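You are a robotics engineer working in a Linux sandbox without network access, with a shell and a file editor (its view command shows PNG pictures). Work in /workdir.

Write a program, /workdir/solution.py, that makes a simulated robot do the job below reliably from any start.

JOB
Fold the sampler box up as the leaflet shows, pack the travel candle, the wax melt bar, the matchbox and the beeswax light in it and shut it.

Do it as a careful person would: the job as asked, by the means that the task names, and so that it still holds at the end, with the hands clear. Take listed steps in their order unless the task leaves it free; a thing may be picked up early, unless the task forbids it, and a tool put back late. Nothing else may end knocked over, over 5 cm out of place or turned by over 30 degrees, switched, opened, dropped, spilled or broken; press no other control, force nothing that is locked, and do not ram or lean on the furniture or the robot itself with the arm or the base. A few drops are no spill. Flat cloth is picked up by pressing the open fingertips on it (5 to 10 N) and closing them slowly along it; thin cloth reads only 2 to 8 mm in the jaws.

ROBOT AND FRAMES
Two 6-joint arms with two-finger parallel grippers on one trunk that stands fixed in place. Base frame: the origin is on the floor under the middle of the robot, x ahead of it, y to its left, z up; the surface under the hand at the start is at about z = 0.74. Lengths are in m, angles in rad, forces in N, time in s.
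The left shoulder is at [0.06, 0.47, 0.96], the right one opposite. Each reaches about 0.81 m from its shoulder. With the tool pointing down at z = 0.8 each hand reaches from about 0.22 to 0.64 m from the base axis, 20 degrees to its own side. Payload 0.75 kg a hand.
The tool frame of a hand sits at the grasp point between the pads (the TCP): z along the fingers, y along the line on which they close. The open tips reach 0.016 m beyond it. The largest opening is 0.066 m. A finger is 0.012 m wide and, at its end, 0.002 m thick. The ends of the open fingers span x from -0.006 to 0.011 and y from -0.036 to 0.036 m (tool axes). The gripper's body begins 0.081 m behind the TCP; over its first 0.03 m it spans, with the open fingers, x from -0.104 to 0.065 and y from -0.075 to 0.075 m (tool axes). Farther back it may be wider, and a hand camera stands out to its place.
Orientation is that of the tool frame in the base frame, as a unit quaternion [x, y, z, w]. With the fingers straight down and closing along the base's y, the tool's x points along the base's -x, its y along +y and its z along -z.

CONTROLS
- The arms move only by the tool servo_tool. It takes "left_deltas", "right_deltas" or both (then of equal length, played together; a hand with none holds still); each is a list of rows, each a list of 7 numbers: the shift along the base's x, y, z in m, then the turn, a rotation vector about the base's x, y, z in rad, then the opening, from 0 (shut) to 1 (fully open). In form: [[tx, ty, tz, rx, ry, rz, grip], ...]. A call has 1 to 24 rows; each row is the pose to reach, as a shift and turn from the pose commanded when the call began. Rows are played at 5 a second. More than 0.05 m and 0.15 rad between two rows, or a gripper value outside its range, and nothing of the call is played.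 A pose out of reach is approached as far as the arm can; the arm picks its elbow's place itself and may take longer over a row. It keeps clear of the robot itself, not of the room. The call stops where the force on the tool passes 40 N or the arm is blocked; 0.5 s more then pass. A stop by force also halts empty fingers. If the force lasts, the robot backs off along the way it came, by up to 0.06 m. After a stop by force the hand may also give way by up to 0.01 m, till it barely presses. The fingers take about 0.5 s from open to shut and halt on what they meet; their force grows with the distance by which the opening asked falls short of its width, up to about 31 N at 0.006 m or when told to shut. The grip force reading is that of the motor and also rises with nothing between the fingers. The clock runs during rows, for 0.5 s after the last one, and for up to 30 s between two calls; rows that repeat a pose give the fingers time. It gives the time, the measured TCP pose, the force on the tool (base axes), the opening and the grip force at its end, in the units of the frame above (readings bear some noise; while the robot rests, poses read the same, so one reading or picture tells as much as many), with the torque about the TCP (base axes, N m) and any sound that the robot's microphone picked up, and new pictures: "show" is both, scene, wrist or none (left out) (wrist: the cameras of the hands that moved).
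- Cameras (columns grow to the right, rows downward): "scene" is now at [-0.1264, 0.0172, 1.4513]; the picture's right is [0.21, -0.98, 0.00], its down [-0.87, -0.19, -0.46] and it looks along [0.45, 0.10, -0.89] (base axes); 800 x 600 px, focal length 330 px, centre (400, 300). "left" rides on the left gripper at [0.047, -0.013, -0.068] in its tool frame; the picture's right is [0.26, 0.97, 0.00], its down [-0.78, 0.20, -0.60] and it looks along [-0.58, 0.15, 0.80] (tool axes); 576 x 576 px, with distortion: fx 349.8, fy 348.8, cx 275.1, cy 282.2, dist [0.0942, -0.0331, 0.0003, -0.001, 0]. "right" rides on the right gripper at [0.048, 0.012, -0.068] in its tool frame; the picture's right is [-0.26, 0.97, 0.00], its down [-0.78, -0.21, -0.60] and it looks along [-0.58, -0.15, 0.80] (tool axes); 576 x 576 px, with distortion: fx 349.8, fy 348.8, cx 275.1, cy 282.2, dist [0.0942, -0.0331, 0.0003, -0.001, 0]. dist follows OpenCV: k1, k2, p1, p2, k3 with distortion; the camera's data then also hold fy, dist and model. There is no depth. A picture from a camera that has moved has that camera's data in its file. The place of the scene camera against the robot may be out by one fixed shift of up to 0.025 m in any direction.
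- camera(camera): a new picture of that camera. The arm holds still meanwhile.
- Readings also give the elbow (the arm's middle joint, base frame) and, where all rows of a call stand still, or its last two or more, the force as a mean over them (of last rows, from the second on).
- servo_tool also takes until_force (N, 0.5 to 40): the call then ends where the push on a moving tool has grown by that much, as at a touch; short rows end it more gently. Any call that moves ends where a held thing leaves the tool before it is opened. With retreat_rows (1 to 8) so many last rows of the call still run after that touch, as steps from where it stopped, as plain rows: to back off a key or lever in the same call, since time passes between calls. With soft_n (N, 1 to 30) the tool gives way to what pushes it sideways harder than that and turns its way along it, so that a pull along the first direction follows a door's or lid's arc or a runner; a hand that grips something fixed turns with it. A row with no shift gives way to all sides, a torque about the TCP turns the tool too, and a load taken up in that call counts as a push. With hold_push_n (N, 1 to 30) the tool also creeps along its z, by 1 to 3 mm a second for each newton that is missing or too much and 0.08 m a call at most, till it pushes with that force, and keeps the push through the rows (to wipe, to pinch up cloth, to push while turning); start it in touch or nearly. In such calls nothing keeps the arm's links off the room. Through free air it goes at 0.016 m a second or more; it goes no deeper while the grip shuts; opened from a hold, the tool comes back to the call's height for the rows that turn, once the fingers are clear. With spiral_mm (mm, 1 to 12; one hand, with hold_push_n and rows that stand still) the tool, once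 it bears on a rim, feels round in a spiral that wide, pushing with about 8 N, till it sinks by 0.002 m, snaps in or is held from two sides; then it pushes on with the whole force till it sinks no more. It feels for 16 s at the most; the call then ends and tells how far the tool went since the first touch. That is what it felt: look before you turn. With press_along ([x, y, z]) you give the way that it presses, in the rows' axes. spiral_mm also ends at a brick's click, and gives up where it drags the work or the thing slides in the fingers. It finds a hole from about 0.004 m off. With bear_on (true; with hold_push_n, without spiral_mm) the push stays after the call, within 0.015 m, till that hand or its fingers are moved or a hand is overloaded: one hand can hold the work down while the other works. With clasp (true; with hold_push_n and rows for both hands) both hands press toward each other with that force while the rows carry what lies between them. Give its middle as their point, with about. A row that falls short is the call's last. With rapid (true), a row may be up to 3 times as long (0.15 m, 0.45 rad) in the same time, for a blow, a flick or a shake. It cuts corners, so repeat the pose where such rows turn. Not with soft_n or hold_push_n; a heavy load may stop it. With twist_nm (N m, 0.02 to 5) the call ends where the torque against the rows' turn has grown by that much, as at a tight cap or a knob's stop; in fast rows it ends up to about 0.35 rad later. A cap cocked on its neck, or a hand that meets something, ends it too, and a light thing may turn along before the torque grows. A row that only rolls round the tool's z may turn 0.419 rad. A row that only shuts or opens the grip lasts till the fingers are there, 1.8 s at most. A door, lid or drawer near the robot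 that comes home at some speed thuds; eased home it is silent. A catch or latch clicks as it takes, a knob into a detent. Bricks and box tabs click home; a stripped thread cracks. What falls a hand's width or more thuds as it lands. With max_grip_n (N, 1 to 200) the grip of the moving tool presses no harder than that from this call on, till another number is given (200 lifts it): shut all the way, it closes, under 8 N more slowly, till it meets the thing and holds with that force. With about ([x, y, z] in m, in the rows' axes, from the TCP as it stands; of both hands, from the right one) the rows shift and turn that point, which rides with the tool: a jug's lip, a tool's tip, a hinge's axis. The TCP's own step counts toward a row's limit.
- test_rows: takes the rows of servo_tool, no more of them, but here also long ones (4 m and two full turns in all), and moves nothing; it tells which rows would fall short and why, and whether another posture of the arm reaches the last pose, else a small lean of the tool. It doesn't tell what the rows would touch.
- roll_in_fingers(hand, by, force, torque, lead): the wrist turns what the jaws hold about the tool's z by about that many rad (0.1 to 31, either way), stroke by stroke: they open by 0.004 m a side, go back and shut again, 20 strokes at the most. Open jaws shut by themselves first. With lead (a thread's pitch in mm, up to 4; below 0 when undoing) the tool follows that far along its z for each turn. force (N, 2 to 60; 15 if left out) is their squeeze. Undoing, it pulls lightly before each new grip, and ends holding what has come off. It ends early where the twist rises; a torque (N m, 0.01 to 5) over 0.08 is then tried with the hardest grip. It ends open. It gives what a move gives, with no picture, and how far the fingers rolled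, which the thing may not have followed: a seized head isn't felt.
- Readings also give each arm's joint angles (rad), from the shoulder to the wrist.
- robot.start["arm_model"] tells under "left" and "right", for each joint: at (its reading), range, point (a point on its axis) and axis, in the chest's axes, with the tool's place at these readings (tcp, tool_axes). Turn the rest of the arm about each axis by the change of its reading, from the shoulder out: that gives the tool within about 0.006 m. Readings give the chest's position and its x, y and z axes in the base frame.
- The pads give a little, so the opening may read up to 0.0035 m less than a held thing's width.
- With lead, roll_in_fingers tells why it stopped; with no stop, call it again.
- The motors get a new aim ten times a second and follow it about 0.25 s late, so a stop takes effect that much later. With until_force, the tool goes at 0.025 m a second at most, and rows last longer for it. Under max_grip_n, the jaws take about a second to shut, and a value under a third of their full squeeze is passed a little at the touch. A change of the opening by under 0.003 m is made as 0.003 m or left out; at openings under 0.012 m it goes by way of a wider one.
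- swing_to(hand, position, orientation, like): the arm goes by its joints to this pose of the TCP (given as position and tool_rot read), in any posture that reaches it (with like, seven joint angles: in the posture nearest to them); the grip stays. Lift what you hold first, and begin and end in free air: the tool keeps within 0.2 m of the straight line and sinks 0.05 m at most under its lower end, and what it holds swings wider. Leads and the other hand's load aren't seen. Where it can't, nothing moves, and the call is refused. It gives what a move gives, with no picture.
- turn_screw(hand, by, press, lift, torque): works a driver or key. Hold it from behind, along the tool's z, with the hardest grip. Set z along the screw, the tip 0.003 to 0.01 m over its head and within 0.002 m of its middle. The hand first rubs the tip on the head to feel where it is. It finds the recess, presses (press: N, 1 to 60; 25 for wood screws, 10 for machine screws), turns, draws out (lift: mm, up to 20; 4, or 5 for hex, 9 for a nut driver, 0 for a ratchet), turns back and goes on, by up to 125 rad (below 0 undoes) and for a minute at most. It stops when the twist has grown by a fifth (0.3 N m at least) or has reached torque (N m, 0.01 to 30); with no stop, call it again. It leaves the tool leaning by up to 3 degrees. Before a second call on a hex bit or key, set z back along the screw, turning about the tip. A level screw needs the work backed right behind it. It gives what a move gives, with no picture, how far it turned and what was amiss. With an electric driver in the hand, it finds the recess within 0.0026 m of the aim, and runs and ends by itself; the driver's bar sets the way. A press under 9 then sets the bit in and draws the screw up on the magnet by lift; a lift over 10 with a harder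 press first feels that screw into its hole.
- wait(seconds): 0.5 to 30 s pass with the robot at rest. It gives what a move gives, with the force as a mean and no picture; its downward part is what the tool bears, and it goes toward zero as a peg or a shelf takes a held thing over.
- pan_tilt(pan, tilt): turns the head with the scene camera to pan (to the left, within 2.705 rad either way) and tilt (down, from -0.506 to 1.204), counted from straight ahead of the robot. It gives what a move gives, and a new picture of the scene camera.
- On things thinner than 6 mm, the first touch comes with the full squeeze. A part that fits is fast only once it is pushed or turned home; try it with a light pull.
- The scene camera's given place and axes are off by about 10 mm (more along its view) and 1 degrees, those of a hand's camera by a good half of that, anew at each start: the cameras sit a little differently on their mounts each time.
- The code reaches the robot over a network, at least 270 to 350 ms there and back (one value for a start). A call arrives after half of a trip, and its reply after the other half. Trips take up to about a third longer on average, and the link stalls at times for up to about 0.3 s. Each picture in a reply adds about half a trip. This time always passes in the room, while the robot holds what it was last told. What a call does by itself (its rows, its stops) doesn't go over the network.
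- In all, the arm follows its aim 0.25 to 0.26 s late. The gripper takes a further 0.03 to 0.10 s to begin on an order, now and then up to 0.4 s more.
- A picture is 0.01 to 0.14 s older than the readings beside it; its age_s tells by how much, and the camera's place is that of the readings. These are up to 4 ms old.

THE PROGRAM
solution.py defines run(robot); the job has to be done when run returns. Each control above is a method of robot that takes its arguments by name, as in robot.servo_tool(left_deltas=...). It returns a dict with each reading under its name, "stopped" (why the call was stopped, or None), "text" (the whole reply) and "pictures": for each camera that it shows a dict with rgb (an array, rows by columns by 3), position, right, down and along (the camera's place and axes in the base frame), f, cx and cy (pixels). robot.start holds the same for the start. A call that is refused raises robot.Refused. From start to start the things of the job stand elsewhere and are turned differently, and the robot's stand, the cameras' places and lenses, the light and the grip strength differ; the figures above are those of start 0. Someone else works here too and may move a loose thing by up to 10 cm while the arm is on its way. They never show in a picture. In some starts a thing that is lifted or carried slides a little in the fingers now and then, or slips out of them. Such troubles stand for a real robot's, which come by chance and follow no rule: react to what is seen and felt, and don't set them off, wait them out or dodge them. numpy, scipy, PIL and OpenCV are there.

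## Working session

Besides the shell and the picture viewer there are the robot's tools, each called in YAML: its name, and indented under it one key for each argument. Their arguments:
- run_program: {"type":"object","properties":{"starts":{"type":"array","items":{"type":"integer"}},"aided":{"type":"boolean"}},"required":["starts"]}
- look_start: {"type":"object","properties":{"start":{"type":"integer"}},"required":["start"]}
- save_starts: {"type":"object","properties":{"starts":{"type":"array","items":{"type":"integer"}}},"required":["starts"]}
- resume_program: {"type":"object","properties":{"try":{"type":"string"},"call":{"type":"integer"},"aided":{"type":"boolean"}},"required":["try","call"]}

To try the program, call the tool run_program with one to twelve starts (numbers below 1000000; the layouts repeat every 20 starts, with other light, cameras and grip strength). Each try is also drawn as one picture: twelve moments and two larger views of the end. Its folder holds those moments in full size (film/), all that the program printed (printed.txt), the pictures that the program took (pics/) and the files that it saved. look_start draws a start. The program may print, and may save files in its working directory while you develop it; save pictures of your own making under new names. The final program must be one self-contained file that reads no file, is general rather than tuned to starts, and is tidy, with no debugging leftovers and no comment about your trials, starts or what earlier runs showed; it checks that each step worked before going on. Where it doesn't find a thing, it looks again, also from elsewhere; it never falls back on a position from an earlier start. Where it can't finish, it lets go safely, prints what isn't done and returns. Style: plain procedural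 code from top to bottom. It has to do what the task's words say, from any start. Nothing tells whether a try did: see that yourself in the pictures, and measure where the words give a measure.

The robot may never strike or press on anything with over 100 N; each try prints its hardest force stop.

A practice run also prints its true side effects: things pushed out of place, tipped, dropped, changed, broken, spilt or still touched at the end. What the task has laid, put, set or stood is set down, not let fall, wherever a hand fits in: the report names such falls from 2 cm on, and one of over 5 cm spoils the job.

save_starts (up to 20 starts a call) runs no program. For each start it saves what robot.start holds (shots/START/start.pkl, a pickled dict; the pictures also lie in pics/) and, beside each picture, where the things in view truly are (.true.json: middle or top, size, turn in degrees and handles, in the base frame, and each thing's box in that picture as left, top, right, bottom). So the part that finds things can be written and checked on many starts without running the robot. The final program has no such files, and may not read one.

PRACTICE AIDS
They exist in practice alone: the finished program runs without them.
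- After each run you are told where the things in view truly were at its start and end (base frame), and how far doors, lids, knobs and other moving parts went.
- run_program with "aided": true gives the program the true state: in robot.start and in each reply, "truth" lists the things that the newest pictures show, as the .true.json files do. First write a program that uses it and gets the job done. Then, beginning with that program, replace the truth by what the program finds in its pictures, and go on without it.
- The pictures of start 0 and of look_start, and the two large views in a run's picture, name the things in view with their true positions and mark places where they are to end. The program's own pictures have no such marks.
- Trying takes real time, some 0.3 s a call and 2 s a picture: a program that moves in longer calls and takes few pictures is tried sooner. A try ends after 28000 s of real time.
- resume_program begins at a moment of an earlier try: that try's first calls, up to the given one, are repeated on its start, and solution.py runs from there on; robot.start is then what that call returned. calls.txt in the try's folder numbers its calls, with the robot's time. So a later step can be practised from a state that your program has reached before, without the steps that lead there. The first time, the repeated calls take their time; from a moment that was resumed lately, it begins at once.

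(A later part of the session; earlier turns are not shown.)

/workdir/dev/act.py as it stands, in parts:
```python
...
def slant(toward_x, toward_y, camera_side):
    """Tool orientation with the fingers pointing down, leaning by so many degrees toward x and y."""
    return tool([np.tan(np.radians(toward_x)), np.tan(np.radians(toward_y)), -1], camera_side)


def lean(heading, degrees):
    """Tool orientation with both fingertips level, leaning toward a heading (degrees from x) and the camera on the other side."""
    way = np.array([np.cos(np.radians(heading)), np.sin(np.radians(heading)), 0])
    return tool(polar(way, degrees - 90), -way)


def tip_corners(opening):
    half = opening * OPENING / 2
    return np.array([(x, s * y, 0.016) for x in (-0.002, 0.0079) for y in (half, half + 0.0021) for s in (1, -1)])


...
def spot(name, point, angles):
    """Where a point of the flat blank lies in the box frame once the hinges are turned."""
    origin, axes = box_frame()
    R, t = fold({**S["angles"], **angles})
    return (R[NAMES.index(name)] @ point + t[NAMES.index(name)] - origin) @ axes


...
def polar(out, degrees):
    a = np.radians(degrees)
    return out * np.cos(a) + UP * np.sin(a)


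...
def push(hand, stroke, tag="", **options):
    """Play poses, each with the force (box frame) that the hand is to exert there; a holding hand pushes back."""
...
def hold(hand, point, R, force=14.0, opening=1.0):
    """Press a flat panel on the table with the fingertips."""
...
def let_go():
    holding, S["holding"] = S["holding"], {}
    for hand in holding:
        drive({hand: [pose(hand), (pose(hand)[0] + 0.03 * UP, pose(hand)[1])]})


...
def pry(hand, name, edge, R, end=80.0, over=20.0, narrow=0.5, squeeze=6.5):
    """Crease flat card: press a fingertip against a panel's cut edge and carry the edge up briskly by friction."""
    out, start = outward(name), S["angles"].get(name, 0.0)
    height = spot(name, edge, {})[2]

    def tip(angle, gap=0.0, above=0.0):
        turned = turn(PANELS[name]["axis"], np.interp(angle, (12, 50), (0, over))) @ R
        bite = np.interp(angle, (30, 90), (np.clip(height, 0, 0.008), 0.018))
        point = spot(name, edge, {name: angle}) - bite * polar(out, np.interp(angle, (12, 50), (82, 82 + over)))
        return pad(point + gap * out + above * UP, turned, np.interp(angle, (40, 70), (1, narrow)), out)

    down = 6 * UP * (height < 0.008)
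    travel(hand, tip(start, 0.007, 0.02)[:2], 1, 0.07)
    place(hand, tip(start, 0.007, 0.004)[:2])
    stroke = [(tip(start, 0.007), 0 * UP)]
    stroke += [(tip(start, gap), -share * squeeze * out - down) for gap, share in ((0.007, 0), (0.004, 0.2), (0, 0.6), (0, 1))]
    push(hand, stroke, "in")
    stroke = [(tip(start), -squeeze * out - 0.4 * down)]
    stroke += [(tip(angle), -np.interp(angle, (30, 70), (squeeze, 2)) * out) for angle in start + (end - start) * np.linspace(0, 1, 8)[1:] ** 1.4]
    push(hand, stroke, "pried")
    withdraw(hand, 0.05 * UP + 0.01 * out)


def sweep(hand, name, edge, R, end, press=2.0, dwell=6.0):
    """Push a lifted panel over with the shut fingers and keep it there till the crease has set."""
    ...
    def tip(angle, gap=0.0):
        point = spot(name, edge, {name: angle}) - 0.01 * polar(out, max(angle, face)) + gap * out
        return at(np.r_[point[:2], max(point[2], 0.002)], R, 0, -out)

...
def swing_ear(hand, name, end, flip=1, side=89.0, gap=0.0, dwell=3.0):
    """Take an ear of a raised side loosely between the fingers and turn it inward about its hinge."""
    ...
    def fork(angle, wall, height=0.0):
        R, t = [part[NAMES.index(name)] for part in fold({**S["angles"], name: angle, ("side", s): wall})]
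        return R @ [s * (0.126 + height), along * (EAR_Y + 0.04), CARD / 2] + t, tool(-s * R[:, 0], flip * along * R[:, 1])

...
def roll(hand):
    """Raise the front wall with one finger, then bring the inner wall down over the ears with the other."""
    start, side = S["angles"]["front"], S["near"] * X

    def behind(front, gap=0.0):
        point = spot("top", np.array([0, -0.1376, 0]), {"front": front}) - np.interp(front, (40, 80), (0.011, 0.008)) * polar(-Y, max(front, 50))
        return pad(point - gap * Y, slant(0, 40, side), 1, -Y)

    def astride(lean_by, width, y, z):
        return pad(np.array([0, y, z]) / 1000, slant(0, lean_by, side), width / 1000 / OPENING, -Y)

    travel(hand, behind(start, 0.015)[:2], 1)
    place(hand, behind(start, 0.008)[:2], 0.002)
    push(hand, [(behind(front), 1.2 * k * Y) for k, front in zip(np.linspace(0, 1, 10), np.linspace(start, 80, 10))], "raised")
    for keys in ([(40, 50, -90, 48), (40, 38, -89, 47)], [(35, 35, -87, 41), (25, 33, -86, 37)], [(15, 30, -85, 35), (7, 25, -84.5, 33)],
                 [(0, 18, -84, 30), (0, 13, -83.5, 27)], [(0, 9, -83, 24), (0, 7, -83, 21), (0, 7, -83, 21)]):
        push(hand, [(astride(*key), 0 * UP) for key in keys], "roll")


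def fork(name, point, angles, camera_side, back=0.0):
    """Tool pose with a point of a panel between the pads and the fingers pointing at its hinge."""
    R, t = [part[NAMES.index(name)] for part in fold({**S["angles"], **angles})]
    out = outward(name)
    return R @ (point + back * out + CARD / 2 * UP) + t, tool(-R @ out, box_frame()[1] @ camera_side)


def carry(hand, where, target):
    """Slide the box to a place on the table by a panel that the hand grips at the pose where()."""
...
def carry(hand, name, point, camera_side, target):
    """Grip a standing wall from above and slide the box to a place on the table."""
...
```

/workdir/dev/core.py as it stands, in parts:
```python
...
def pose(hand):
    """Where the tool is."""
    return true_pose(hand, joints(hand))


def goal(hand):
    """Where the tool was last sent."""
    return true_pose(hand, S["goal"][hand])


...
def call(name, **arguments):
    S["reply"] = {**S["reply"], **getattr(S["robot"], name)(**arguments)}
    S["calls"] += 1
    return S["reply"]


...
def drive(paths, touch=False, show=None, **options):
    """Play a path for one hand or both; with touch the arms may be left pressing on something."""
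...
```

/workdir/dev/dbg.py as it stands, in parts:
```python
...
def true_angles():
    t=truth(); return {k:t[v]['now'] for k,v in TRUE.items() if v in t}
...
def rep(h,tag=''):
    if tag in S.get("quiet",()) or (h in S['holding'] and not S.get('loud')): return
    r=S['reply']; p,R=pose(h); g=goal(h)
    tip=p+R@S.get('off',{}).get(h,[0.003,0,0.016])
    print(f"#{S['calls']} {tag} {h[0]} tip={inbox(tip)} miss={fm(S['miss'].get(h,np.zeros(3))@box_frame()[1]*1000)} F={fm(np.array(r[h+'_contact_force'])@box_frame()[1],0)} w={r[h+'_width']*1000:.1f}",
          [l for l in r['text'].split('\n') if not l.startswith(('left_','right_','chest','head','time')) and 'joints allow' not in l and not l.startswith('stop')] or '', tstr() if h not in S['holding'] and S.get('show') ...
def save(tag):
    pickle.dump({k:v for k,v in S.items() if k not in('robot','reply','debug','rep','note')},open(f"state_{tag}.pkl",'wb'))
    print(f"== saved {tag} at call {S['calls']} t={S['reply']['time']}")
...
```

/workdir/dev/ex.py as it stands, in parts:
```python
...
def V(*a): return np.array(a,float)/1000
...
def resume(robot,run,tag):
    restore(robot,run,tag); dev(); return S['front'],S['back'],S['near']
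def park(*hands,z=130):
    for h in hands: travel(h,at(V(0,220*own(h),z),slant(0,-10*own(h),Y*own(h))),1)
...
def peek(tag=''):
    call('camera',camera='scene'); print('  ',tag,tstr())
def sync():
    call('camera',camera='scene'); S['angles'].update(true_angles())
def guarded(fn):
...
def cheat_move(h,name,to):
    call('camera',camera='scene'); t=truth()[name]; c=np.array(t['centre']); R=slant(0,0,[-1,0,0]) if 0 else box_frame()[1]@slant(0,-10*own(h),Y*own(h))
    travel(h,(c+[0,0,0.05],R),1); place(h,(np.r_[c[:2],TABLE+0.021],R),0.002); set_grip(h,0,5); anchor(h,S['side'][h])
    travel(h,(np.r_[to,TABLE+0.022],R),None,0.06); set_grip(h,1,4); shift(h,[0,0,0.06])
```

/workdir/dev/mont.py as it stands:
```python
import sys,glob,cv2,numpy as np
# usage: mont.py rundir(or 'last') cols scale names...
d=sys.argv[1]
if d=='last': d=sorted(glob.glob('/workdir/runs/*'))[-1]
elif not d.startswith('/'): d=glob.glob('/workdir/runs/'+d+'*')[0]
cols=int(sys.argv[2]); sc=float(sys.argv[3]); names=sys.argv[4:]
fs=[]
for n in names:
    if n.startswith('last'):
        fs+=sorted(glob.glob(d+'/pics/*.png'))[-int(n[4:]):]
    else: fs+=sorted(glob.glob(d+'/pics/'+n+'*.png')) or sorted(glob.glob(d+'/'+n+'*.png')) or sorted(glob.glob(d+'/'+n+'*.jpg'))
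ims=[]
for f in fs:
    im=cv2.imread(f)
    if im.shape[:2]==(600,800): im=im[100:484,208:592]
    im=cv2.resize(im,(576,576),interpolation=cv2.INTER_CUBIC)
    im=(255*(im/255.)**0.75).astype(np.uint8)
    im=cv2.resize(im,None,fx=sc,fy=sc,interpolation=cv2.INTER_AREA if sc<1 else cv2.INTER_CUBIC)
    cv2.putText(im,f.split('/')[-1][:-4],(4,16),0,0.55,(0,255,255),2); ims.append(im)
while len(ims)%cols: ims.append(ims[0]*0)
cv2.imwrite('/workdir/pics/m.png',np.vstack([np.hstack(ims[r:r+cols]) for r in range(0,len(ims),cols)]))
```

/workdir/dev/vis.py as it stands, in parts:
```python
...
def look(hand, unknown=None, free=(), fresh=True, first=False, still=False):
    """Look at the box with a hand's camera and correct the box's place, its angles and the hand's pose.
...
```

```bash
cd /workdir; cat > solution.py <<'EOF'
import sys; sys.path.insert(0,'/workdir/dev')
from ex import *
@guarded
def run(robot):
    f,b,n=resume(robot,'050','a'); S['quiet']=('down','in'); sync()
    cheat_move(b,'wax melt bar',(0.365,-0.44)); park(b)
    hold(b,V(0,190,2.8),lean(-90,20),10); sync()
    ears=[(e+' ear',s) for e in('front','back') for s in (n,-n)]; sides=[('side',n),('side',-n)]
    for s in (n,-n):
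        look(f,free=ears[:2]); sync()
        swing_ear(f,('front ear',s),130); park(f); sync(); peek('ear')
    let_go(); park(b); look(b); sync(); save('a')
    carry(b,('side',n),V(124*n,40,0),Y,np.array([0.415,-0.025,np.pi])); park(b,f); peek('carried')
    hold(f,V(0,-160,2.8),lean(90,20),10); sync()
    for s in (n,-n):
        look(b,free=ears[2:]); sync()
        swing_ear(b,('back ear',s),130); park(b); sync(); peek('ear')
    let_go(); park(f); sync(); print(S['angles']); save('b')
EOF
```

```text
(no output)
```

resume_program:
  try: "050_start2"
  call: 268
  aided: true

```text
start 2: the program ran to its end; ended at 871 s after 108 calls; force stops 0; side effects: none; picture: runs/051_start2/film.png
truly, at the start (base frame, m): sampler box middle [0.409, 0.002, 0.741], turned -174.0 degrees; travel candle middle [0.472, -0.392, 0.75], turned -117.0 degrees; sampler box inside top [0.409, 0.0, 0.743], turned -174.0 degrees; wax melt bar middle [0.298, -0.356, 0.749], turned -61.0 degrees; matchbox middle [0.671, -0.171, 0.748], turned 128.0 degrees; beeswax light middle [0.515, 0.232, 0.749], turned 166.0 degrees; sampler box right side middle [0.299, -0.009, 0.741], turned to 0.0 degrees (shut 90.0, open 0.0); sampler box front wall middle [0.398, 0.108, 0.741], turned to -0.0 degrees (shut 90.0, open 0.0); sampler box right front ear middle [0.288, 0.098, 0.741], turned to -0.0 degrees (shut 90.0, open 0.0); sampler box right lid wing middle [0.33, -0.218, 0.741], turned to 0.0 degrees (shut 90.0, open 0.0); sampler box wall top middle [0.396, 0.135, 0.741], turned to -0.0 degrees (shut 90.0, open 0.0); sampler box lid middle [0.43, -0.204, 0.741], turned to 0.0 degrees (shut 90.0, open 0.0); sampler box inner wall middle [0.393, 0.163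, 0.741], turned to 0.0 degrees (shut 90.0, open 0.0); sampler box right back ear middle [0.31, -0.114, 0.741], turned to 0.0 degrees (shut 90.0, open 0.0); sampler box back wall middle [0.42, -0.104, 0.741], turned to -0.0 degrees (shut 90.0, open 0.0); sampler box lid flap middle [0.44, -0.3, 0.741], turned to 0.0 degrees (shut 90.0, open 0.0)
truly, at the end (base frame, m): sampler box middle [0.417, -0.022, 0.742], turned -180.0 degrees; travel candle middle [0.472, -0.392, 0.75], turned -117.0 degrees; sampler box inside top [0.417, -0.024, 0.743], turned -180.0 degrees; wax melt bar middle [0.362, -0.439, 0.749], turned -83.0 degrees; matchbox middle [0.671, -0.171, 0.748], turned 128.0 degrees; beeswax light middle [0.419, 0.42, 0.749], turned 166.0 degrees; sampler box lid middle [0.418, -0.229, 0.741], turned to 0.0 degrees (shut 90.0, open 0.0); sampler box inner wall middle [0.416, 0.14, 0.742], turned to 0.3 degrees (shut 90.0, open 0.0); sampler box lid flap middle [0.418, -0.326, 0.742], turned to 0.2 degrees (shut 90.0, open 0.0); sampler box wall top middle [0.416, 0.112, 0.742], turned to -0.3 degrees (shut 90.0, open 0.0); sampler box right lid wing middle [0.317, -0.233, 0.742], turned to 0.1 degrees (shut 90.0, open 0.0); sampler box left lid wing middle [0.518, -0.232, 0.742], turned to 0.2 degrees (shut 90.0, open 0.0); sampler box back wall middle [0.417, -0.128, 0.742], turned to -0.0 degrees (shut 90.0, open 0.0); sampler box front wall middle [0.416, 0.084, 0.742], turned to 0.0 degrees (shut 90.0, open 0.0); sampler box right back ear middle [0.355, -0.108, 0.768], turned to 73.3 degrees (shut 90.0, open 0.0); sampler box right front ear middle [0.356, 0.063, 0.768], turned to 75.1 degrees (shut 90.0, open 0.0)
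truly, parts that move: sampler box right side turns from 90 (shut) to 0 (open) degrees: 0 at the start, 0 to 159.6 on the way, 86.2 at the end; sampler box front wall turns from 90 (shut) to 0 (open) degrees: -0 at the start, -1.7 to 0.4 on the way, 0 at the end; sampler box right front ear turns from 90 (shut) to 0 (open) degrees: -0 at the start, -74 to 130.7 on the way, 75.1 at the end; sampler box right lid wing turns from 90 (shut) to 0 (open) degrees: 0 at the start, 0 to 0.2 on the way, 0.1 at the end; sampler box wall top turns from 90 (shut) to 0 (open) degrees: -0 at the start, -0.3 to 0.4 on the way, -0.3 at the end; sampler box lid turns from 90 (shut) to 0 (open) degrees: 0 at the start, -0.3 to 0.8 on the way, 0 at the end; sampler box inner wall turns from 90 (shut) to 0 (open) degrees: 0 at the start, 0 to 1 on the way, 0.3 at the end; sampler box right back ear turns from 90 (shut) to 0 (open) degrees: 0 at the start, -74 to 127 on the way, 73.3 at the end
3 1.1 0.2) fear+=-39[3, 3] fear-=-44[26, 26] TRUE  box=(412 73 1) -178
#293 ear l tip=(78.2 -123.1 25.9) miss=(0.1 -2.8 0.7) F=(3 -5 1) w=2.4  TRUE side+=89 fear+=11 box=(411 73 2) -178 tilt=1
#294 ear l tip=(44.7 -93.9 26.2) miss=(-1.6 -1.5 0.5) F=(1 -6 1) w=2.4  TRUE fear+=71 box=(411 72 1) -178 tilt=1
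#295 ear l tip=(53.3 -50.3 26.8) miss=(-0.7 0.4 1.2) F=(1 -4 1) w=2.4  TRUE fear+=130 box=(411 72 2) -178
   ear TRUE  box=(411 72 1) -178
#302 look l 0.77 rot=(0.0 0.0 -0.4) d=(3.4 0.7 0.8) fear+=-39[0, 6] fear-=-44[22, 22] TRUE  box=(411 72 1) -178
#310 ear l tip=(-81.4 -119.1 24.6) miss=(-0.5 1.6 -0.5) F=(-10 6 -3) w=2.0  TRUE side-=90 fear-=9 box=(411 72 1) -178
#311 ear l tip=(-48.6 -94.4 25.7) miss=(-1.9 -0.7 0.0) F=(0 -2 1) w=2.0  TRUE fear-=68 box=(409 72 1) -177
#312 ear l tip=(-55.5 -53.0 25.1) miss=(-1.7 -2.2 -0.5) F=(8 -10 2) w=2.0  TRUE fear+=75 fear-=131 box=(409 72 0) -177
   ear TRUE  box=(409 72 1) -177
#321 look r 0.50 rot=(-0.0 0.1 -0.3) d=(0.7 -1.3 0.6)  TRUE fear-=76 box=(409 72 1) -177
== saved a at call 322 t=754.6
   carried TRUE  box=(418 -25 1) -180
#336 look l 0.68 rot=(0.0 0.4 -0.0) d=(-1.5 0.8 0.0)  TRUE  box=(418 -25 1) -180
#343 look r 0.73 rot=(-0.2 0.3 -0.4) d=(2.3 -0.6 0.4) bear+=-39[3, 3] bear-=-50[8, 13] TRUE  box=(417 -24 1) 180
#351 ear r tip=(77.3 121.8 25.5) miss=(-0.9 1.3 0.3) F=(3 6 3) w=2.4  TRUE bear+=11 box=(416 -23 0) 180
#352 ear r tip=(43.5 93.3 27.6) miss=(-2.8 0.9 1.9) F=(3 5 0) w=2.4  TRUE bear+=68 box=(415 -23 1) 180
#353 ear r tip=(52.1 46.8 29.8) miss=(-1.8 -3.7 4.2) F=(-0 0 2) w=3.1  TRUE front=-2 side+=84 bear+=126 box=(414 -23 1) 179
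   ear TRUE  box=(414 -23 1) 179
#360 look r 0.80 rot=(0.0 -1.1 0.9) d=(2.3 -1.5 0.4) bear+=-39[0, 2] bear-=-47[12, 12] TRUE  box=(414 -23 1) 179
#365 ear r tip=(-83.8 121.7 27.0) miss=(-1.3 0.5 1.9) F=(-8 -5 -3) w=2.4  TRUE side-=88 bear-=5 box=(415 -23 1) 180
#366 ear r tip=(-49.0 92.2 30.4) miss=(-2.2 -2.5 4.6) F=(10 9 1) w=2.0  TRUE bear+=73 bear-=69 box=(417 -22 2) -180 tilt=1
#367 ear r tip=(-55.1 47.2 30.3) miss=(-1.6 -3.7 4.7) F=(9 8 1) w=2.0  TRUE side+=86 bear-=129 box=(417 -22 2) -180 tilt=1
   ear TRUE  box=(417 -22 1) -180
{('side', 1): 94.1, 'front': 0.0, 'top': -0.3, 'inner': 0.3, 'back': -0.0, ('front ear', 1): 75.1, ('back ear', 1): 73.3, ('side', -1): 90.3, ('front ear', -1): 75.8, ('back ear', -1): np.float64(-46.86236343791605), 'lid': 0.0, 'flap': 0.2, ('wing', 1): 0.1, ('wing', -1): 0.2}
== saved b at call 376 t=870.4
== saved z at call 376 t=870.4
```

```bash
cd /workdir; python3 - <<'EOF'
s=open('dev/ex.py').read()
s=s.replace("call('camera',camera='scene'); S['angles'].update(true_angles())","call('camera',camera='scene'); S['angles'].update({**S.get('shown',{}),**true_angles()})")
open('dev/ex.py','w').write(s)
EOF
cat > solution.py <<'EOF'
import sys; sys.path.insert(0,'/workdir/dev')
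from ex import *
@guarded
def run(robot):
    f,b,n=resume(robot,'051','b'); S['quiet']=('down','in','dwelt'); S['shown']['back ear',-1]=74; sync()
    hold(b,V(0,50,2.8),lean(-90,35),13,0.42); A=S['angles']
    def show(): sync(); print({k:S['angles'][k] for k in('front','top','inner')})
    for k in range(4):
        look(f,free=['inner']); sync()
        pry(f,'inner',V(0,-185.8,0),slant(0,8,X*n)); park(f); show()
        if S['angles']['inner']+S['angles']['top']>25: break
    look(f,free=['inner']); sync()
    sweep(f,'inner',V(0,-185.8,0),slant(0,8,X*n),155); park(f); show()
    for k in range(3):
        look(f,free=['inner','front']); sync()
        pry(f,'front',V(0,-137.6,0),slant(0,8,X*n),55,0,1); park(f); show()
        if S['angles']['front']>15: break
    look(f,free=['inner','front']); sync(); save('a')
    roll(f); save('b'); peek('rolled'); print(S['reply']['text'][-300:])
EOF
```

```text
(no output)
```

resume_program:
  try: "051_start2"
  call: 376
  aided: true

```text
start 2: the program ran to its end; ended at 1017 s after 74 calls; force stops 1, the hardest at 48 N; side effects: sampler is still touched; sampler right front ear is still touched; picture: runs/052_start2/film.png
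truly, at the start (base frame, m): sampler box middle [0.409, 0.002, 0.741], turned -174.0 degrees; travel candle middle [0.472, -0.392, 0.75], turned -117.0 degrees; sampler box inside top [0.409, 0.0, 0.743], turned -174.0 degrees; wax melt bar middle [0.298, -0.356, 0.749], turned -61.0 degrees; matchbox middle [0.671, -0.171, 0.748], turned 128.0 degrees; beeswax light middle [0.515, 0.232, 0.749], turned 166.0 degrees; sampler box right side middle [0.299, -0.009, 0.741], turned to 0.0 degrees (shut 90.0, open 0.0); sampler box front wall middle [0.398, 0.108, 0.741], turned to -0.0 degrees (shut 90.0, open 0.0); sampler box right front ear middle [0.288, 0.098, 0.741], turned to -0.0 degrees (shut 90.0, open 0.0); sampler box right lid wing middle [0.33, -0.218, 0.741], turned to 0.0 degrees (shut 90.0, open 0.0); sampler box wall top middle [0.396, 0.135, 0.741], turned to -0.0 degrees (shut 90.0, open 0.0); sampler box lid middle [0.43, -0.204, 0.741], turned to 0.0 degrees (shut 90.0, open 0.0); sampler box inner wall middle [0.393, 0.163, 0.741], turned to 0.0 degrees (shut 90.0, open 0.0); sampler box right back ear middle [0.31, -0.114, 0.741], turned to 0.0 degrees (shut 90.0, open 0.0); sampler box back wall middle [0.42, -0.104, 0.741], turned to -0.0 degrees (shut 90.0, open 0.0); sampler box lid flap middle [0.44, -0.3, 0.741], turned to 0.0 degrees (shut 90.0, open 0.0)
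truly, at the end (base frame, m): sampler box middle [0.416, -0.027, 0.741], turned 178.0 degrees; travel candle middle [0.472, -0.392, 0.75], turned -117.0 degrees; sampler box inside top [0.416, -0.029, 0.743], turned 178.0 degrees; wax melt bar middle [0.362, -0.439, 0.749], turned -83.0 degrees; matchbox middle [0.671, -0.171, 0.748], turned 128.0 degrees; beeswax light middle [0.419, 0.42, 0.749], turned 166.0 degrees; sampler box front wall middle [0.42, 0.079, 0.742], turned to 0.0 degrees (shut 90.0, open 0.0); sampler box right front ear middle [0.362, 0.058, 0.766], turned to 80.5 degrees (shut 90.0, open 0.0); sampler box wall top middle [0.421, 0.107, 0.742], turned to -0.0 degrees (shut 90.0, open 0.0); sampler box back wall middle [0.412, -0.134, 0.742], turned to 0.2 degrees (shut 90.0, open 0.0); sampler box left back ear middle [0.473, -0.118, 0.765], turned to 68.4 degrees (shut 90.0, open 0.0); sampler box right back ear middle [0.352, -0.113, 0.766], turned to 69.8 degrees (shut 90.0, open 0.0); sampler box left front ear middle [0.477, 0.056, 0.765], turned to 75.6 degrees (shut 90.0, open 0.0); sampler box inner wall middle [0.422, 0.134, 0.746], turned to 10.7 degrees (shut 90.0, open 0.0); sampler box left side middle [0.502, -0.03, 0.766], turned to 91.1 degrees (shut 90.0, open 0.0); sampler box right side middle [0.33, -0.024, 0.766], turned to 90.6 degrees (shut 90.0, open 0.0)
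truly, parts that move: sampler box right side turns from 90 (shut) to 0 (open) degrees: 0 at the start, 0 to 94.1 on the way, 90.6 at the end; sampler box front wall turns from 90 (shut) to 0 (open) degrees: -0 at the start, -1.7 to 0.4 on the way, 0 at the end; sampler box right front ear turns from 90 (shut) to 0 (open) degrees: -0 at the start, -39.6 to 130.7 on the way, 80.5 at the end; sampler box right lid wing turns from 90 (shut) to 0 (open) degrees: 0 at the start, 0 to 0.2 on the way, 0.1 at the end; sampler box wall top turns from 90 (shut) to 0 (open) degrees: -0 at the start, -3.6 to 8.7 on the way, -0 at the end; sampler box lid turns from 90 (shut) to 0 (open) degrees: 0 at the start, -0.5 to 0.8 on the way, -0.5 at the end; sampler box inner wall turns from 90 (shut) to 0 (open) degrees: 0 at the start, 0 to 41.5 on the way, 10.7 at the end; sampler box right back ear turns from 90 (shut) to 0 (open) degrees: 0 at the start, -39.6 to 127 on the way, 69.8 at the end
#379 look r 0.81 rot=(0.3 0.8 -0.5) d=(-0.4 -3.2 -0.2)  TRUE  box=(417 -22 1) -180
#385 look l 0.88 rot=(0.2 -0.2 -0.1) d=(0.7 0.1 2.9) inner=4[86, 86] TRUE side+=90 bear+=70 side-=91 bear-=68 box=(415 -22 0) -180
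#393 pried l tip=(-2.1 -144.3 37.6) miss=(-11.7 -15.9 6.4) F=(10 -24 14) w=36.7  TRUE top=9 inner=42 box=(417 -27 0) 178
{'front': -0.0, 'top': 8.7, 'inner': 17.8}
#397 look l 0.82 rot=(-0.4 -0.1 1.6) d=(-8.7 3.7 -4.7) inner=10[61, 84] TRUE inner=18 box=(417 -27 0) 178
#401 swept l tip=(9.7 -103.6 6.1) miss=(1.4 -0.2 -2.3) F=(-2 1 2) w=0.0  TRUE  box=(417 -27 0) 178
{'front': -0.0, 'top': 1.3, 'inner': 17.8}
#407 look l 0.84 rot=(-0.1 -0.0 0.1) d=(-0.5 -0.0 -1.0) inner=24[82, 86] front=-3[16, 17] TRUE  box=(417 -27 0) 178
#415 pried l tip=(13.9 -70.1 44.2) miss=(0.0 -2.0 -2.7) F=(7 -8 1) w=66.0  TRUE inner=13 box=(417 -26 0) 178
{'front': 0.0, 'top': 0.2, 'inner': 13.2}
#419 look l 0.81 rot=(-0.0 -0.0 0.0) d=(0.1 -0.6 -0.1) inner=22[82, 86] front=-4[16, 18] TRUE  box=(417 -26 0) 178
#424 pried l tip=(12.0 -66.7 46.4) miss=(-1.8 1.5 -0.6) F=(6 -8 0) w=66.0  TRUE  box=(416 -25 0) 178
{'front': 0.2, 'top': 0.3, 'inner': 12.9}
#428 look l 0.83 rot=(-0.0 0.0 0.1) d=(0.3 -1.6 0.3) inner=22[82, 86] front=-4[16, 17] TRUE  box=(416 -25 0) 178
#433 pried l tip=(13.7 -69.1 47.9) miss=(0.0 -1.1 1.1) F=(6 -8 1) w=66.0  TRUE  box=(416 -24 0) 178
{'front': 0.0, 'top': 0.2, 'inner': 12.5}
#437 look l 0.81 rot=(0.0 -0.0 0.1) d=(0.6 -0.3 0.1) inner=21[81, 86] front=-4[18, 18] TRUE  box=(415 -24 0) 178
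== saved a at call 438 t=990.3
stopped: stopped in row 2 (left hand): the force on the tool passed its limit at 48 N (the readings are from after the stop); the commanded pose is now the measured one
#444 raised l tip=(21.3 -66.7 44.4) miss=(13.8 -3.4 -26.5) F=(5 -4 1) w=66.0  TRUE inner=11 box=(416 -27 0) 178
#445 roll l tip=(18.5 -77.8 33.9) miss=(12.8 -2.8 -25.1) F=(-2 1 1) w=38.1  TRUE  box=(416 -27 0) 178
#446 roll l tip=(19.3 -74.6 19.2) miss=(13.7 -3.1 -24.7) F=(6 -5 0) w=33.0  TRUE  box=(416 -27 0) 178
#447 roll l tip=(18.9 -74.8 9.9) miss=(13.3 -2.1 -24.7) F=(6 -7 2) w=25.2  TRUE  box=(416 -27 0) 178
#448 roll l tip=(18.0 -81.5 1.8) miss=(12.3 -4.0 -25.4) F=(6 -7 4) w=12.6  TRUE  box=(416 -27 0) 178
#449 roll l tip=(17.5 -80.0 1.4) miss=(12.0 -0.1 -19.7) F=(-4 6 12) w=7.1  TRUE fear+=80 box=(416 -27 0) 178
== saved b at call 449 t=1016.1
   rolled TRUE  box=(416 -27 0) 178
taken
== saved z at call 450 t=1016.1
```

```bash
cd /workdir; python3 dev/mont.py last 3 0.9 fit385 fit397 fit419
```

```text
(no output)
```

View /workdir/pics/m.png

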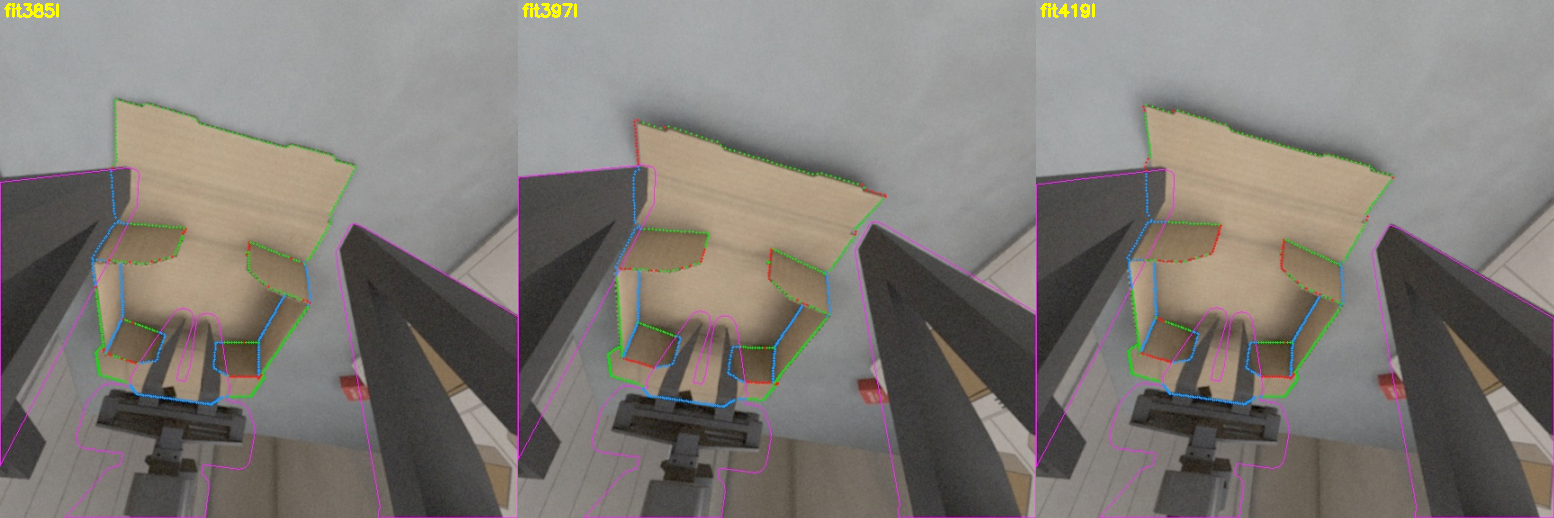

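```bash
cd /workdir; cat >> dev/ex.py <<'EOF'
def tlook(h,**k):
    call('camera',camera='scene'); A=true_angles(); call('camera',camera=h); A.update(true_angles()); S['angles'].update(A)
    return look(h,fresh=False,**k)
EOF
python3 - <<'EOF'
s=open('dev/act.py').read()
s=s.replace("bite = np.interp(angle, (30, 90), (np.clip(height, 0, 0.008), 0.018))","bite = np.interp(angle, (55, 90), (np.clip(height, 0, 0.008), 0.016))")
s=s.replace('''    push(hand, stroke, "in")
''','''    push(hand, stroke, "in")
    if down.any():
        p, R1 = pose(hand)
        error = (p + tip_corners(1) @ R1.T)[:, 2].min() - TABLE
        print("   z error %.1f" % (error * 1000))
        S["shift"][hand] = S["shift"][hand] - np.clip(error, -0.004, 0.004) * UP
''')
s=s.replace("point = spot(name, edge, {name: angle}) - 0.01 * polar(out, max(angle, face)) + gap * out","point = spot(name, edge, {name: angle}) - np.interp(angle, (60, 100), (0.016, 0.01)) * polar(out, max(angle, face)) + gap * out")
open('dev/act.py','w').write(s)
EOF
cat > solution.py <<'EOF'
import sys; sys.path.insert(0,'/workdir/dev')
from ex import *
@guarded
def run(robot):
    f,b,n=resume(robot,'051','b'); S['quiet']=('down','in','dwelt'); S['angles']['back ear',-1]=74; S['angles']['side',1]=87; tlook(b)
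    hold(b,V(0,50,2.8),lean(-90,35),13,0.42); tlook(f)
    def show(): park(f); tlook(f); print({k:S['angles'][k] for k in('front','top','inner')})
    for k in range(4):
        pry(f,'inner',V(0,-185.8,0),slant(0,8,X*n)); show()
        if S['angles']['inner']+S['angles']['top']>28: break
    sweep(f,'inner',V(0,-185.8,0),slant(0,8,X*n),155); show()
    assert S['angles']['inner']>70
    for k in range(3):
        pry(f,'front',V(0,-137.6,0),slant(0,8,X*n),55,0,1); show()
        if S['angles']['front']>15: break
    save('a'); assert S['angles']['front']>15
    roll(f); save('b'); peek('rolled'); print(S['reply']['text'][-300:])
EOF
```

```text
(no output)
```

resume_program:
  try: "051_start2"
  call: 376
  aided: true

```text
start 2: the program ran to its end; ended at 997 s after 64 calls; force stops 0; side effects: sampler is still touched; sampler roll is still touched; sampler inner is still touched; sampler right back ear is still touched; picture: runs/053_start2/film.png
truly, at the start (base frame, m): sampler box middle [0.409, 0.002, 0.741], turned -174.0 degrees; travel candle middle [0.472, -0.392, 0.75], turned -117.0 degrees; sampler box inside top [0.409, 0.0, 0.743], turned -174.0 degrees; wax melt bar middle [0.298, -0.356, 0.749], turned -61.0 degrees; matchbox middle [0.671, -0.171, 0.748], turned 128.0 degrees; beeswax light middle [0.515, 0.232, 0.749], turned 166.0 degrees; sampler box right side middle [0.299, -0.009, 0.741], turned to 0.0 degrees (shut 90.0, open 0.0); sampler box front wall middle [0.398, 0.108, 0.741], turned to -0.0 degrees (shut 90.0, open 0.0); sampler box right front ear middle [0.288, 0.098, 0.741], turned to -0.0 degrees (shut 90.0, open 0.0); sampler box right lid wing middle [0.33, -0.218, 0.741], turned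 to 0.0 degrees (shut 90.0, open 0.0); sampler box wall top middle [0.396, 0.135, 0.741], turned to -0.0 degrees (shut 90.0, open 0.0); sampler box lid middle [0.43, -0.204, 0.741], turned to 0.0 degrees (shut 90.0, open 0.0); sampler box inner wall middle [0.393, 0.163, 0.741], turned to 0.0 degrees (shut 90.0, open 0.0); sampler box right back ear middle [0.31, -0.114, 0.741], turned to 0.0 degrees (shut 90.0, open 0.0); sampler box back wall middle [0.42, -0.104, 0.741], turned to -0.0 degrees (shut 90.0, open 0.0); sampler box lid flap middle [0.44, -0.3, 0.741], turned to 0.0 degrees (shut 90.0, open 0.0)
truly, at the end (base frame, m): sampler box middle [0.419, -0.03, 0.741], turned 177.0 degrees; travel candle middle [0.472, -0.392, 0.75], turned -117.0 degrees; sampler box inside top [0.419, -0.032, 0.743], turned 177.0 degrees; wax melt bar middle [0.362, -0.439, 0.749], turned -83.0 degrees; matchbox middle [0.671, -0.171, 0.748], turned 128.0 degrees; beeswax light middle [0.419, 0.42, 0.749], turned 166.0 degrees; sampler box wall top middle [0.424, 0.051, 0.794], turned to 2.9 degrees (shut 90.0, open 0.0); sampler box inner wall middle [0.422, 0.027, 0.793], turned to 95.5 degrees (shut 90.0, open 0.0); sampler box front wall middle [0.424, 0.051, 0.766], turned to 90.5 degrees (shut 90.0, open 0.0); sampler box back wall middle [0.413, -0.136, 0.742], turned to 0.2 degrees (shut 90.0, open 0.0); sampler box left front ear middle [0.483, 0.045, 0.768], turned to 90.1 degrees (shut 90.0, open 0.0); sampler box right back ear middle [0.353, -0.114, 0.767], turned to 71.0 degrees (shut 90.0, open 0.0); sampler box left back ear middle [0.477, -0.122, 0.768], turned to 68.3 degrees (shut 90.0, open 0.0); sampler box right front ear middle [0.365, 0.051, 0.767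], turned to 90.1 degrees (shut 90.0, open 0.0); sampler box left side middle [0.508, -0.035, 0.766], turned to 85.1 degrees (shut 90.0, open 0.0); sampler box right side middle [0.332, -0.025, 0.766], turned to 87.4 degrees (shut 90.0, open 0.0)
truly, parts that move: sampler box right side turns from 90 (shut) to 0 (open) degrees: 0 at the start, 0 to 91.4 on the way, 87.4 at the end; sampler box front wall turns from 90 (shut) to 0 (open) degrees: -0 at the start, -0.1 to 90.6 on the way, 90.5 at the end; sampler box right front ear turns from 90 (shut) to 0 (open) degrees: -0 at the start, -0 to 90.1 on the way, 90.1 at the end; sampler box right lid wing turns from 90 (shut) to 0 (open) degrees: 0 at the start, 0 to 0.1 on the way, 0.1 at the end; sampler box wall top turns from 90 (shut) to 0 (open) degrees: -0 at the start, -1.4 to 11.9 on the way, 2.9 at the end; sampler box lid turns from 90 (shut) to 0 (open) degrees: 0 at the start, -0.3 to 0 on the way, -0.3 at the end; sampler box inner wall turns from 90 (shut) to 0 (open) degrees: 0 at the start, 0 to 146.9 on the way, 95.5 at the end; sampler box right back ear turns from 90 (shut) to 0 (open) degrees: 0 at the start, 0 to 73.3 on the way, 71 at the end
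#378 look r 0.70 rot=(0.2 0.4 -1.0) d=(-5.3 -1.3 -0.8)  TRUE  box=(417 -22 1) -180
#380 look r 0.76 rot=(0.3 0.6 0.2) d=(1.5 -1.4 -0.3)  TRUE bear-=75 box=(417 -22 1) -180
#387 look l 0.77 rot=(-0.3 -0.2 0.2) d=(-2.0 0.7 -1.6)  TRUE side+=91 bear+=71 bear-=69 box=(416 -22 0) -180
   z error -1.3
#394 pried l tip=(8.8 -129.4 34.9) miss=(-0.8 -2.2 0.4) F=(6 -7 1) w=33.0  TRUE inner=12 box=(418 -25 0) 179
#398 look l 0.83 rot=(0.0 -0.1 1.4) d=(-7.7 1.5 -1.2)  TRUE  box=(418 -25 0) 179
{'front': 0.1, 'top': -0.3, 'inner': 11.8}
#405 pried l tip=(0.9 -130.1 36.4) miss=(-8.8 -2.9 4.1) F=(6 -11 4) w=34.0  TRUE top=12 inner=67 box=(419 -27 0) 178
#409 look l 0.84 rot=(0.0 0.1 0.7) d=(-2.9 0.6 -0.4)  TRUE inner=33 box=(419 -27 0) 178
{'front': -0.0, 'top': -0.3, 'inner': 32.8}
#412 swept l tip=(6.6 -108.5 16.5) miss=(-1.4 -2.1 2.1) F=(-4 3 5) w=0.0  TRUE top=8 inner=145 fear+=77 box=(419 -27 0) 178
#418 look l 0.64 rot=(-0.3 0.0 -0.0) d=(0.1 2.2 -2.1)  TRUE inner=86 fear+=75 box=(419 -27 0) 178
{'front': 1.2, 'top': -0.3, 'inner': 86.4}
   z error -2.9
#425 pried l tip=(5.3 -74.5 51.0) miss=(-8.6 -5.5 -2.1) F=(6 -9 1) w=66.0  TRUE front=60 top=2 side+=88 fear+=87 side-=86 fear-=85 box=(420 -30 0) 177
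#429 look l 0.79 rot=(0.3 -0.0 0.9) d=(-4.2 0.7 -1.0)  TRUE front=29 fear+=81 fear-=77 box=(419 -30 0) 177
{'front': 28.6, 'top': 1.5, 'inner': 86.8}
== saved a at call 429 t=973.2
#434 raised l tip=(4.8 -68.8 70.2) miss=(-2.1 -6.3 -1.0) F=(6 -7 1) w=66.0  TRUE front=72 fear+=88 fear-=87 box=(419 -30 0) 177
#435 roll l tip=(3.4 -74.0 67.4) miss=(-1.5 0.2 8.0) F=(-1 -1 14) w=37.4  TRUE front=78 box=(419 -30 0) 177
#436 roll l tip=(-5.7 -70.8 62.4) miss=(-10.2 -0.2 18.3) F=(5 -8 14) w=34.0  TRUE front=81 box=(419 -30 0) 177
#437 roll l tip=(-5.2 -70.1 57.3) miss=(-9.6 1.4 22.8) F=(6 -8 16) w=24.5  TRUE front=86 box=(419 -30 0) 177
#438 roll l tip=(-5.2 -74.0 56.0) miss=(-9.6 2.4 29.1) F=(-2 1 10) w=13.3  TRUE front=88 inner=94 box=(419 -30 0) 177
#439 roll l tip=(-5.9 -73.4 55.7) miss=(-10.1 5.4 34.8) F=(1 -3 31) w=8.8  TRUE front=91 inner=96 box=(419 -30 0) 177
== saved b at call 439 t=996.2
   rolled TRUE  box=(419 -30 0) 177
taken
== saved z at call 440 t=996.2
```

```bash
cd /workdir; python3 - <<'EOF'
s=open('dev/act.py').read()
s=s.replace("np.interp(front, (40, 80), (0.011, 0.008))","0.016")
a=s.index('    for keys in ([(40, 50'); b=s.index('def fork(name')
s=s[:a]+'''    for keys in ([(40, 60, -89, 40), (40, 54, -89, 39), (40, 48, -88, 38), (40, 42, -88, 38)], [(36, 38, -87, 37), (32, 35, -86, 36), (26, 33, -85, 35)],
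                 [(20, 31, -84, 34), (14, 28, -84, 32), (7, 25, -83.5, 30)],
                 [(2, 20, -83, 28), (0, 16, -83, 26), (0, 13, -83, 24)], [(0, 9, -83, 22), (0, 6, -83, 20), (0, 6, -83, 20)]):
        push(hand, [(astride(*key), 0 * UP) for key in keys], "roll")


'''+s[b:]
open('dev/act.py','w').write(s)
EOF
cat > solution.py <<'EOF'
import sys; sys.path.insert(0,'/workdir/dev')
from ex import *
@guarded
def run(robot):
    f,b,n=resume(robot,'053','a'); S['quiet']=('down','in','dwelt')
    roll(f); save('b'); peek('rolled'); print(S['reply']['text'][-300:])
EOF
```

```text
(no output)
```

resume_program:
  try: "053_start2"
  call: 429
  aided: true

```text
start 2: the program ran to its end; ended at 996 s after 9 calls; force stops 0; side effects: sampler is still touched; sampler front is still touched; sampler inner is still touched; picture: runs/054_start2/film.png
truly, at the start (base frame, m): sampler box middle [0.409, 0.002, 0.741], turned -174.0 degrees; travel candle middle [0.472, -0.392, 0.75], turned -117.0 degrees; sampler box inside top [0.409, 0.0, 0.743], turned -174.0 degrees; wax melt bar middle [0.298, -0.356, 0.749], turned -61.0 degrees; matchbox middle [0.671, -0.171, 0.748], turned 128.0 degrees; beeswax light middle [0.515, 0.232, 0.749], turned 166.0 degrees; sampler box right side middle [0.299, -0.009, 0.741], turned to 0.0 degrees (shut 90.0, open 0.0); sampler box front wall middle [0.398, 0.108, 0.741], turned to -0.0 degrees (shut 90.0, open 0.0); sampler box right front ear middle [0.288, 0.098, 0.741], turned to -0.0 degrees (shut 90.0, open 0.0); sampler box right lid wing middle [0.33, -0.218, 0.741], turned to 0.0 degrees (shut 90.0, open 0.0); sampler box wall top middle [0.396, 0.135, 0.741], turned to -0.0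 degrees (shut 90.0, open 0.0); sampler box lid middle [0.43, -0.204, 0.741], turned to 0.0 degrees (shut 90.0, open 0.0); sampler box inner wall middle [0.393, 0.163, 0.741], turned to 0.0 degrees (shut 90.0, open 0.0); sampler box right back ear middle [0.31, -0.114, 0.741], turned to 0.0 degrees (shut 90.0, open 0.0); sampler box back wall middle [0.42, -0.104, 0.741], turned to -0.0 degrees (shut 90.0, open 0.0); sampler box lid flap middle [0.44, -0.3, 0.741], turned to 0.0 degrees (shut 90.0, open 0.0)
truly, at the end (base frame, m): sampler box middle [0.419, -0.03, 0.741], turned 177.0 degrees; travel candle middle [0.472, -0.392, 0.75], turned -117.0 degrees; sampler box inside top [0.419, -0.032, 0.743], turned 177.0 degrees; wax melt bar middle [0.362, -0.439, 0.749], turned -83.0 degrees; matchbox middle [0.671, -0.171, 0.748], turned 128.0 degrees; beeswax light middle [0.419, 0.42, 0.749], turned 166.0 degrees; sampler box wall top middle [0.424, 0.049, 0.794], turned to 22.9 degrees (shut 90.0, open 0.0); sampler box inner wall middle [0.423, 0.039, 0.774], turned to 134.0 degrees (shut 90.0, open 0.0); sampler box front wall middle [0.424, 0.051, 0.766], turned to 90.5 degrees (shut 90.0, open 0.0); sampler box back wall middle [0.413, -0.136, 0.742], turned to 0.2 degrees (shut 90.0, open 0.0); sampler box right front ear middle [0.366, 0.051, 0.767], turned to 89.9 degrees (shut 90.0, open 0.0); sampler box left front ear middle [0.481, 0.045, 0.767], turned to 89.9 degrees (shut 90.0, open 0.0); sampler box left back ear middle [0.476, -0.122, 0.766], turned to 68.4 degrees (shut 90.0, open 0.0); sampler box right back ear middle [0.354, -0.114, 0.766], turned to 71.0 degrees (shut 90.0, open 0.0); sampler box left side middle [0.506, -0.035, 0.766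], turned to 89.0 degrees (shut 90.0, open 0.0); sampler box right side middle [0.332, -0.025, 0.766], turned to 89.0 degrees (shut 90.0, open 0.0)
truly, parts that move: sampler box right side turns from 90 (shut) to 0 (open) degrees: 0 at the start, 0 to 91.4 on the way, 89 at the end; sampler box front wall turns from 90 (shut) to 0 (open) degrees: -0 at the start, -0.1 to 90.5 on the way, 90.5 at the end; sampler box right front ear turns from 90 (shut) to 0 (open) degrees: -0 at the start, -0 to 89.9 on the way, 89.9 at the end; sampler box right lid wing turns from 90 (shut) to 0 (open) degrees: 0 at the start, 0 to 0.1 on the way, 0.1 at the end; sampler box wall top turns from 90 (shut) to 0 (open) degrees: -0 at the start, -1.4 to 22.9 on the way, 22.9 at the end; sampler box lid turns from 90 (shut) to 0 (open) degrees: 0 at the start, -0.3 to 0 on the way, -0.3 at the end; sampler box inner wall turns from 90 (shut) to 0 (open) degrees: 0 at the start, 0 to 146.9 on the way, 134 at the end; sampler box right back ear turns from 90 (shut) to 0 (open) degrees: 0 at the start, 0 to 73.3 on the way, 71 at the end
#432 raised l tip=(4.8 -66.6 61.1) miss=(-2.2 -5.5 -2.2) F=(6 -8 3) w=66.0  TRUE front=71 fear+=88 fear-=87 box=(419 -30 0) 177
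#433 roll l tip=(3.9 -74.8 51.3) miss=(-1.1 -2.8 -0.2) F=(-3 0 3) w=41.8  TRUE inner=93 box=(419 -30 0) 177
#434 roll l tip=(3.3 -72.3 43.0) miss=(-1.8 -2.2 0.7) F=(6 -8 3) w=32.6  TRUE front=78 top=3 inner=109 box=(419 -30 0) 177
#435 roll l tip=(3.0 -69.7 37.2) miss=(-2.0 1.3 5.7) F=(7 -7 4) w=25.2  TRUE front=87 top=5 inner=126 side-=88 box=(419 -30 0) 177
#436 roll l tip=(2.9 -71.8 35.6) miss=(-1.9 4.3 11.6) F=(3 -1 -5) w=15.3  TRUE front=90 top=13 inner=136 box=(419 -30 0) 177
#437 roll l tip=(2.8 -72.5 35.6) miss=(-2.0 7.1 15.7) F=(-7 9 5) w=13.6  TRUE top=19 box=(419 -30 0) 177
== saved b at call 437 t=994.9
   rolled TRUE top=22 box=(419 -30 0) 177
taken
== saved z at call 438 t=994.9
```

```bash
cd /workdir; python3 - <<'EOF'
s=open('dev/act.py').read()
a=s.index('    for keys in ([(40, 60'); b=s.index('def fork(name')
s=s[:a]+'''    for keys in ([(40, 60, -89, 40), (37, 54, -88, 39), (33, 49, -87, 38), (26, 44, -86, 37), (18, 41, -84, 34), (10, 37, -83, 30), (3, 32, -82, 26)],):
        push(hand, [(astride(*key), 0 * UP) for key in keys], "roll")
    for keys in ([(0, 26, -82, 23), (0, 20, -82, 20)], [(0, 15, -82, 18), (0, 11, -82, 16)], [(0, 8, -82, 14)] * 2, [(0, 6, -82, 12)] * 2):
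        push(hand, [(astride(*key), -np.interp(key[1], (6, 26), (14, 3)) * UP) for key in keys], "pinch", max_grip_n=14)


'''+s[b:]
open('dev/act.py','w').write(s)
EOF
cat > solution.py <<'EOF'
import sys; sys.path.insert(0,'/workdir/dev')
from ex import *
@guarded
def run(robot):
    f,b,n=resume(robot,'053','a'); S['quiet']=('down','in')
    roll(f); save('b'); peek('rolled'); r=call('wait',seconds=4); peek('waited'); print(r['text'][-200:])
    p,R=goal(f); drive({f:[(p,R,0)]*4},touch=True,max_grip_n=200,show='wrist'); rep(f,'hard'); r=call('wait',seconds=4); peek('waited'); print(r['text'][-200:])
    p,R=pose(f); drive({f:[(p,R,0),(p,R,0.2),(p,R,0.4),(p,R,0.6),(p+0.03*UP,R,0.6),(p+0.06*UP,R,0.6)]}); peek('released')
EOF
```

```text
(no output)
```

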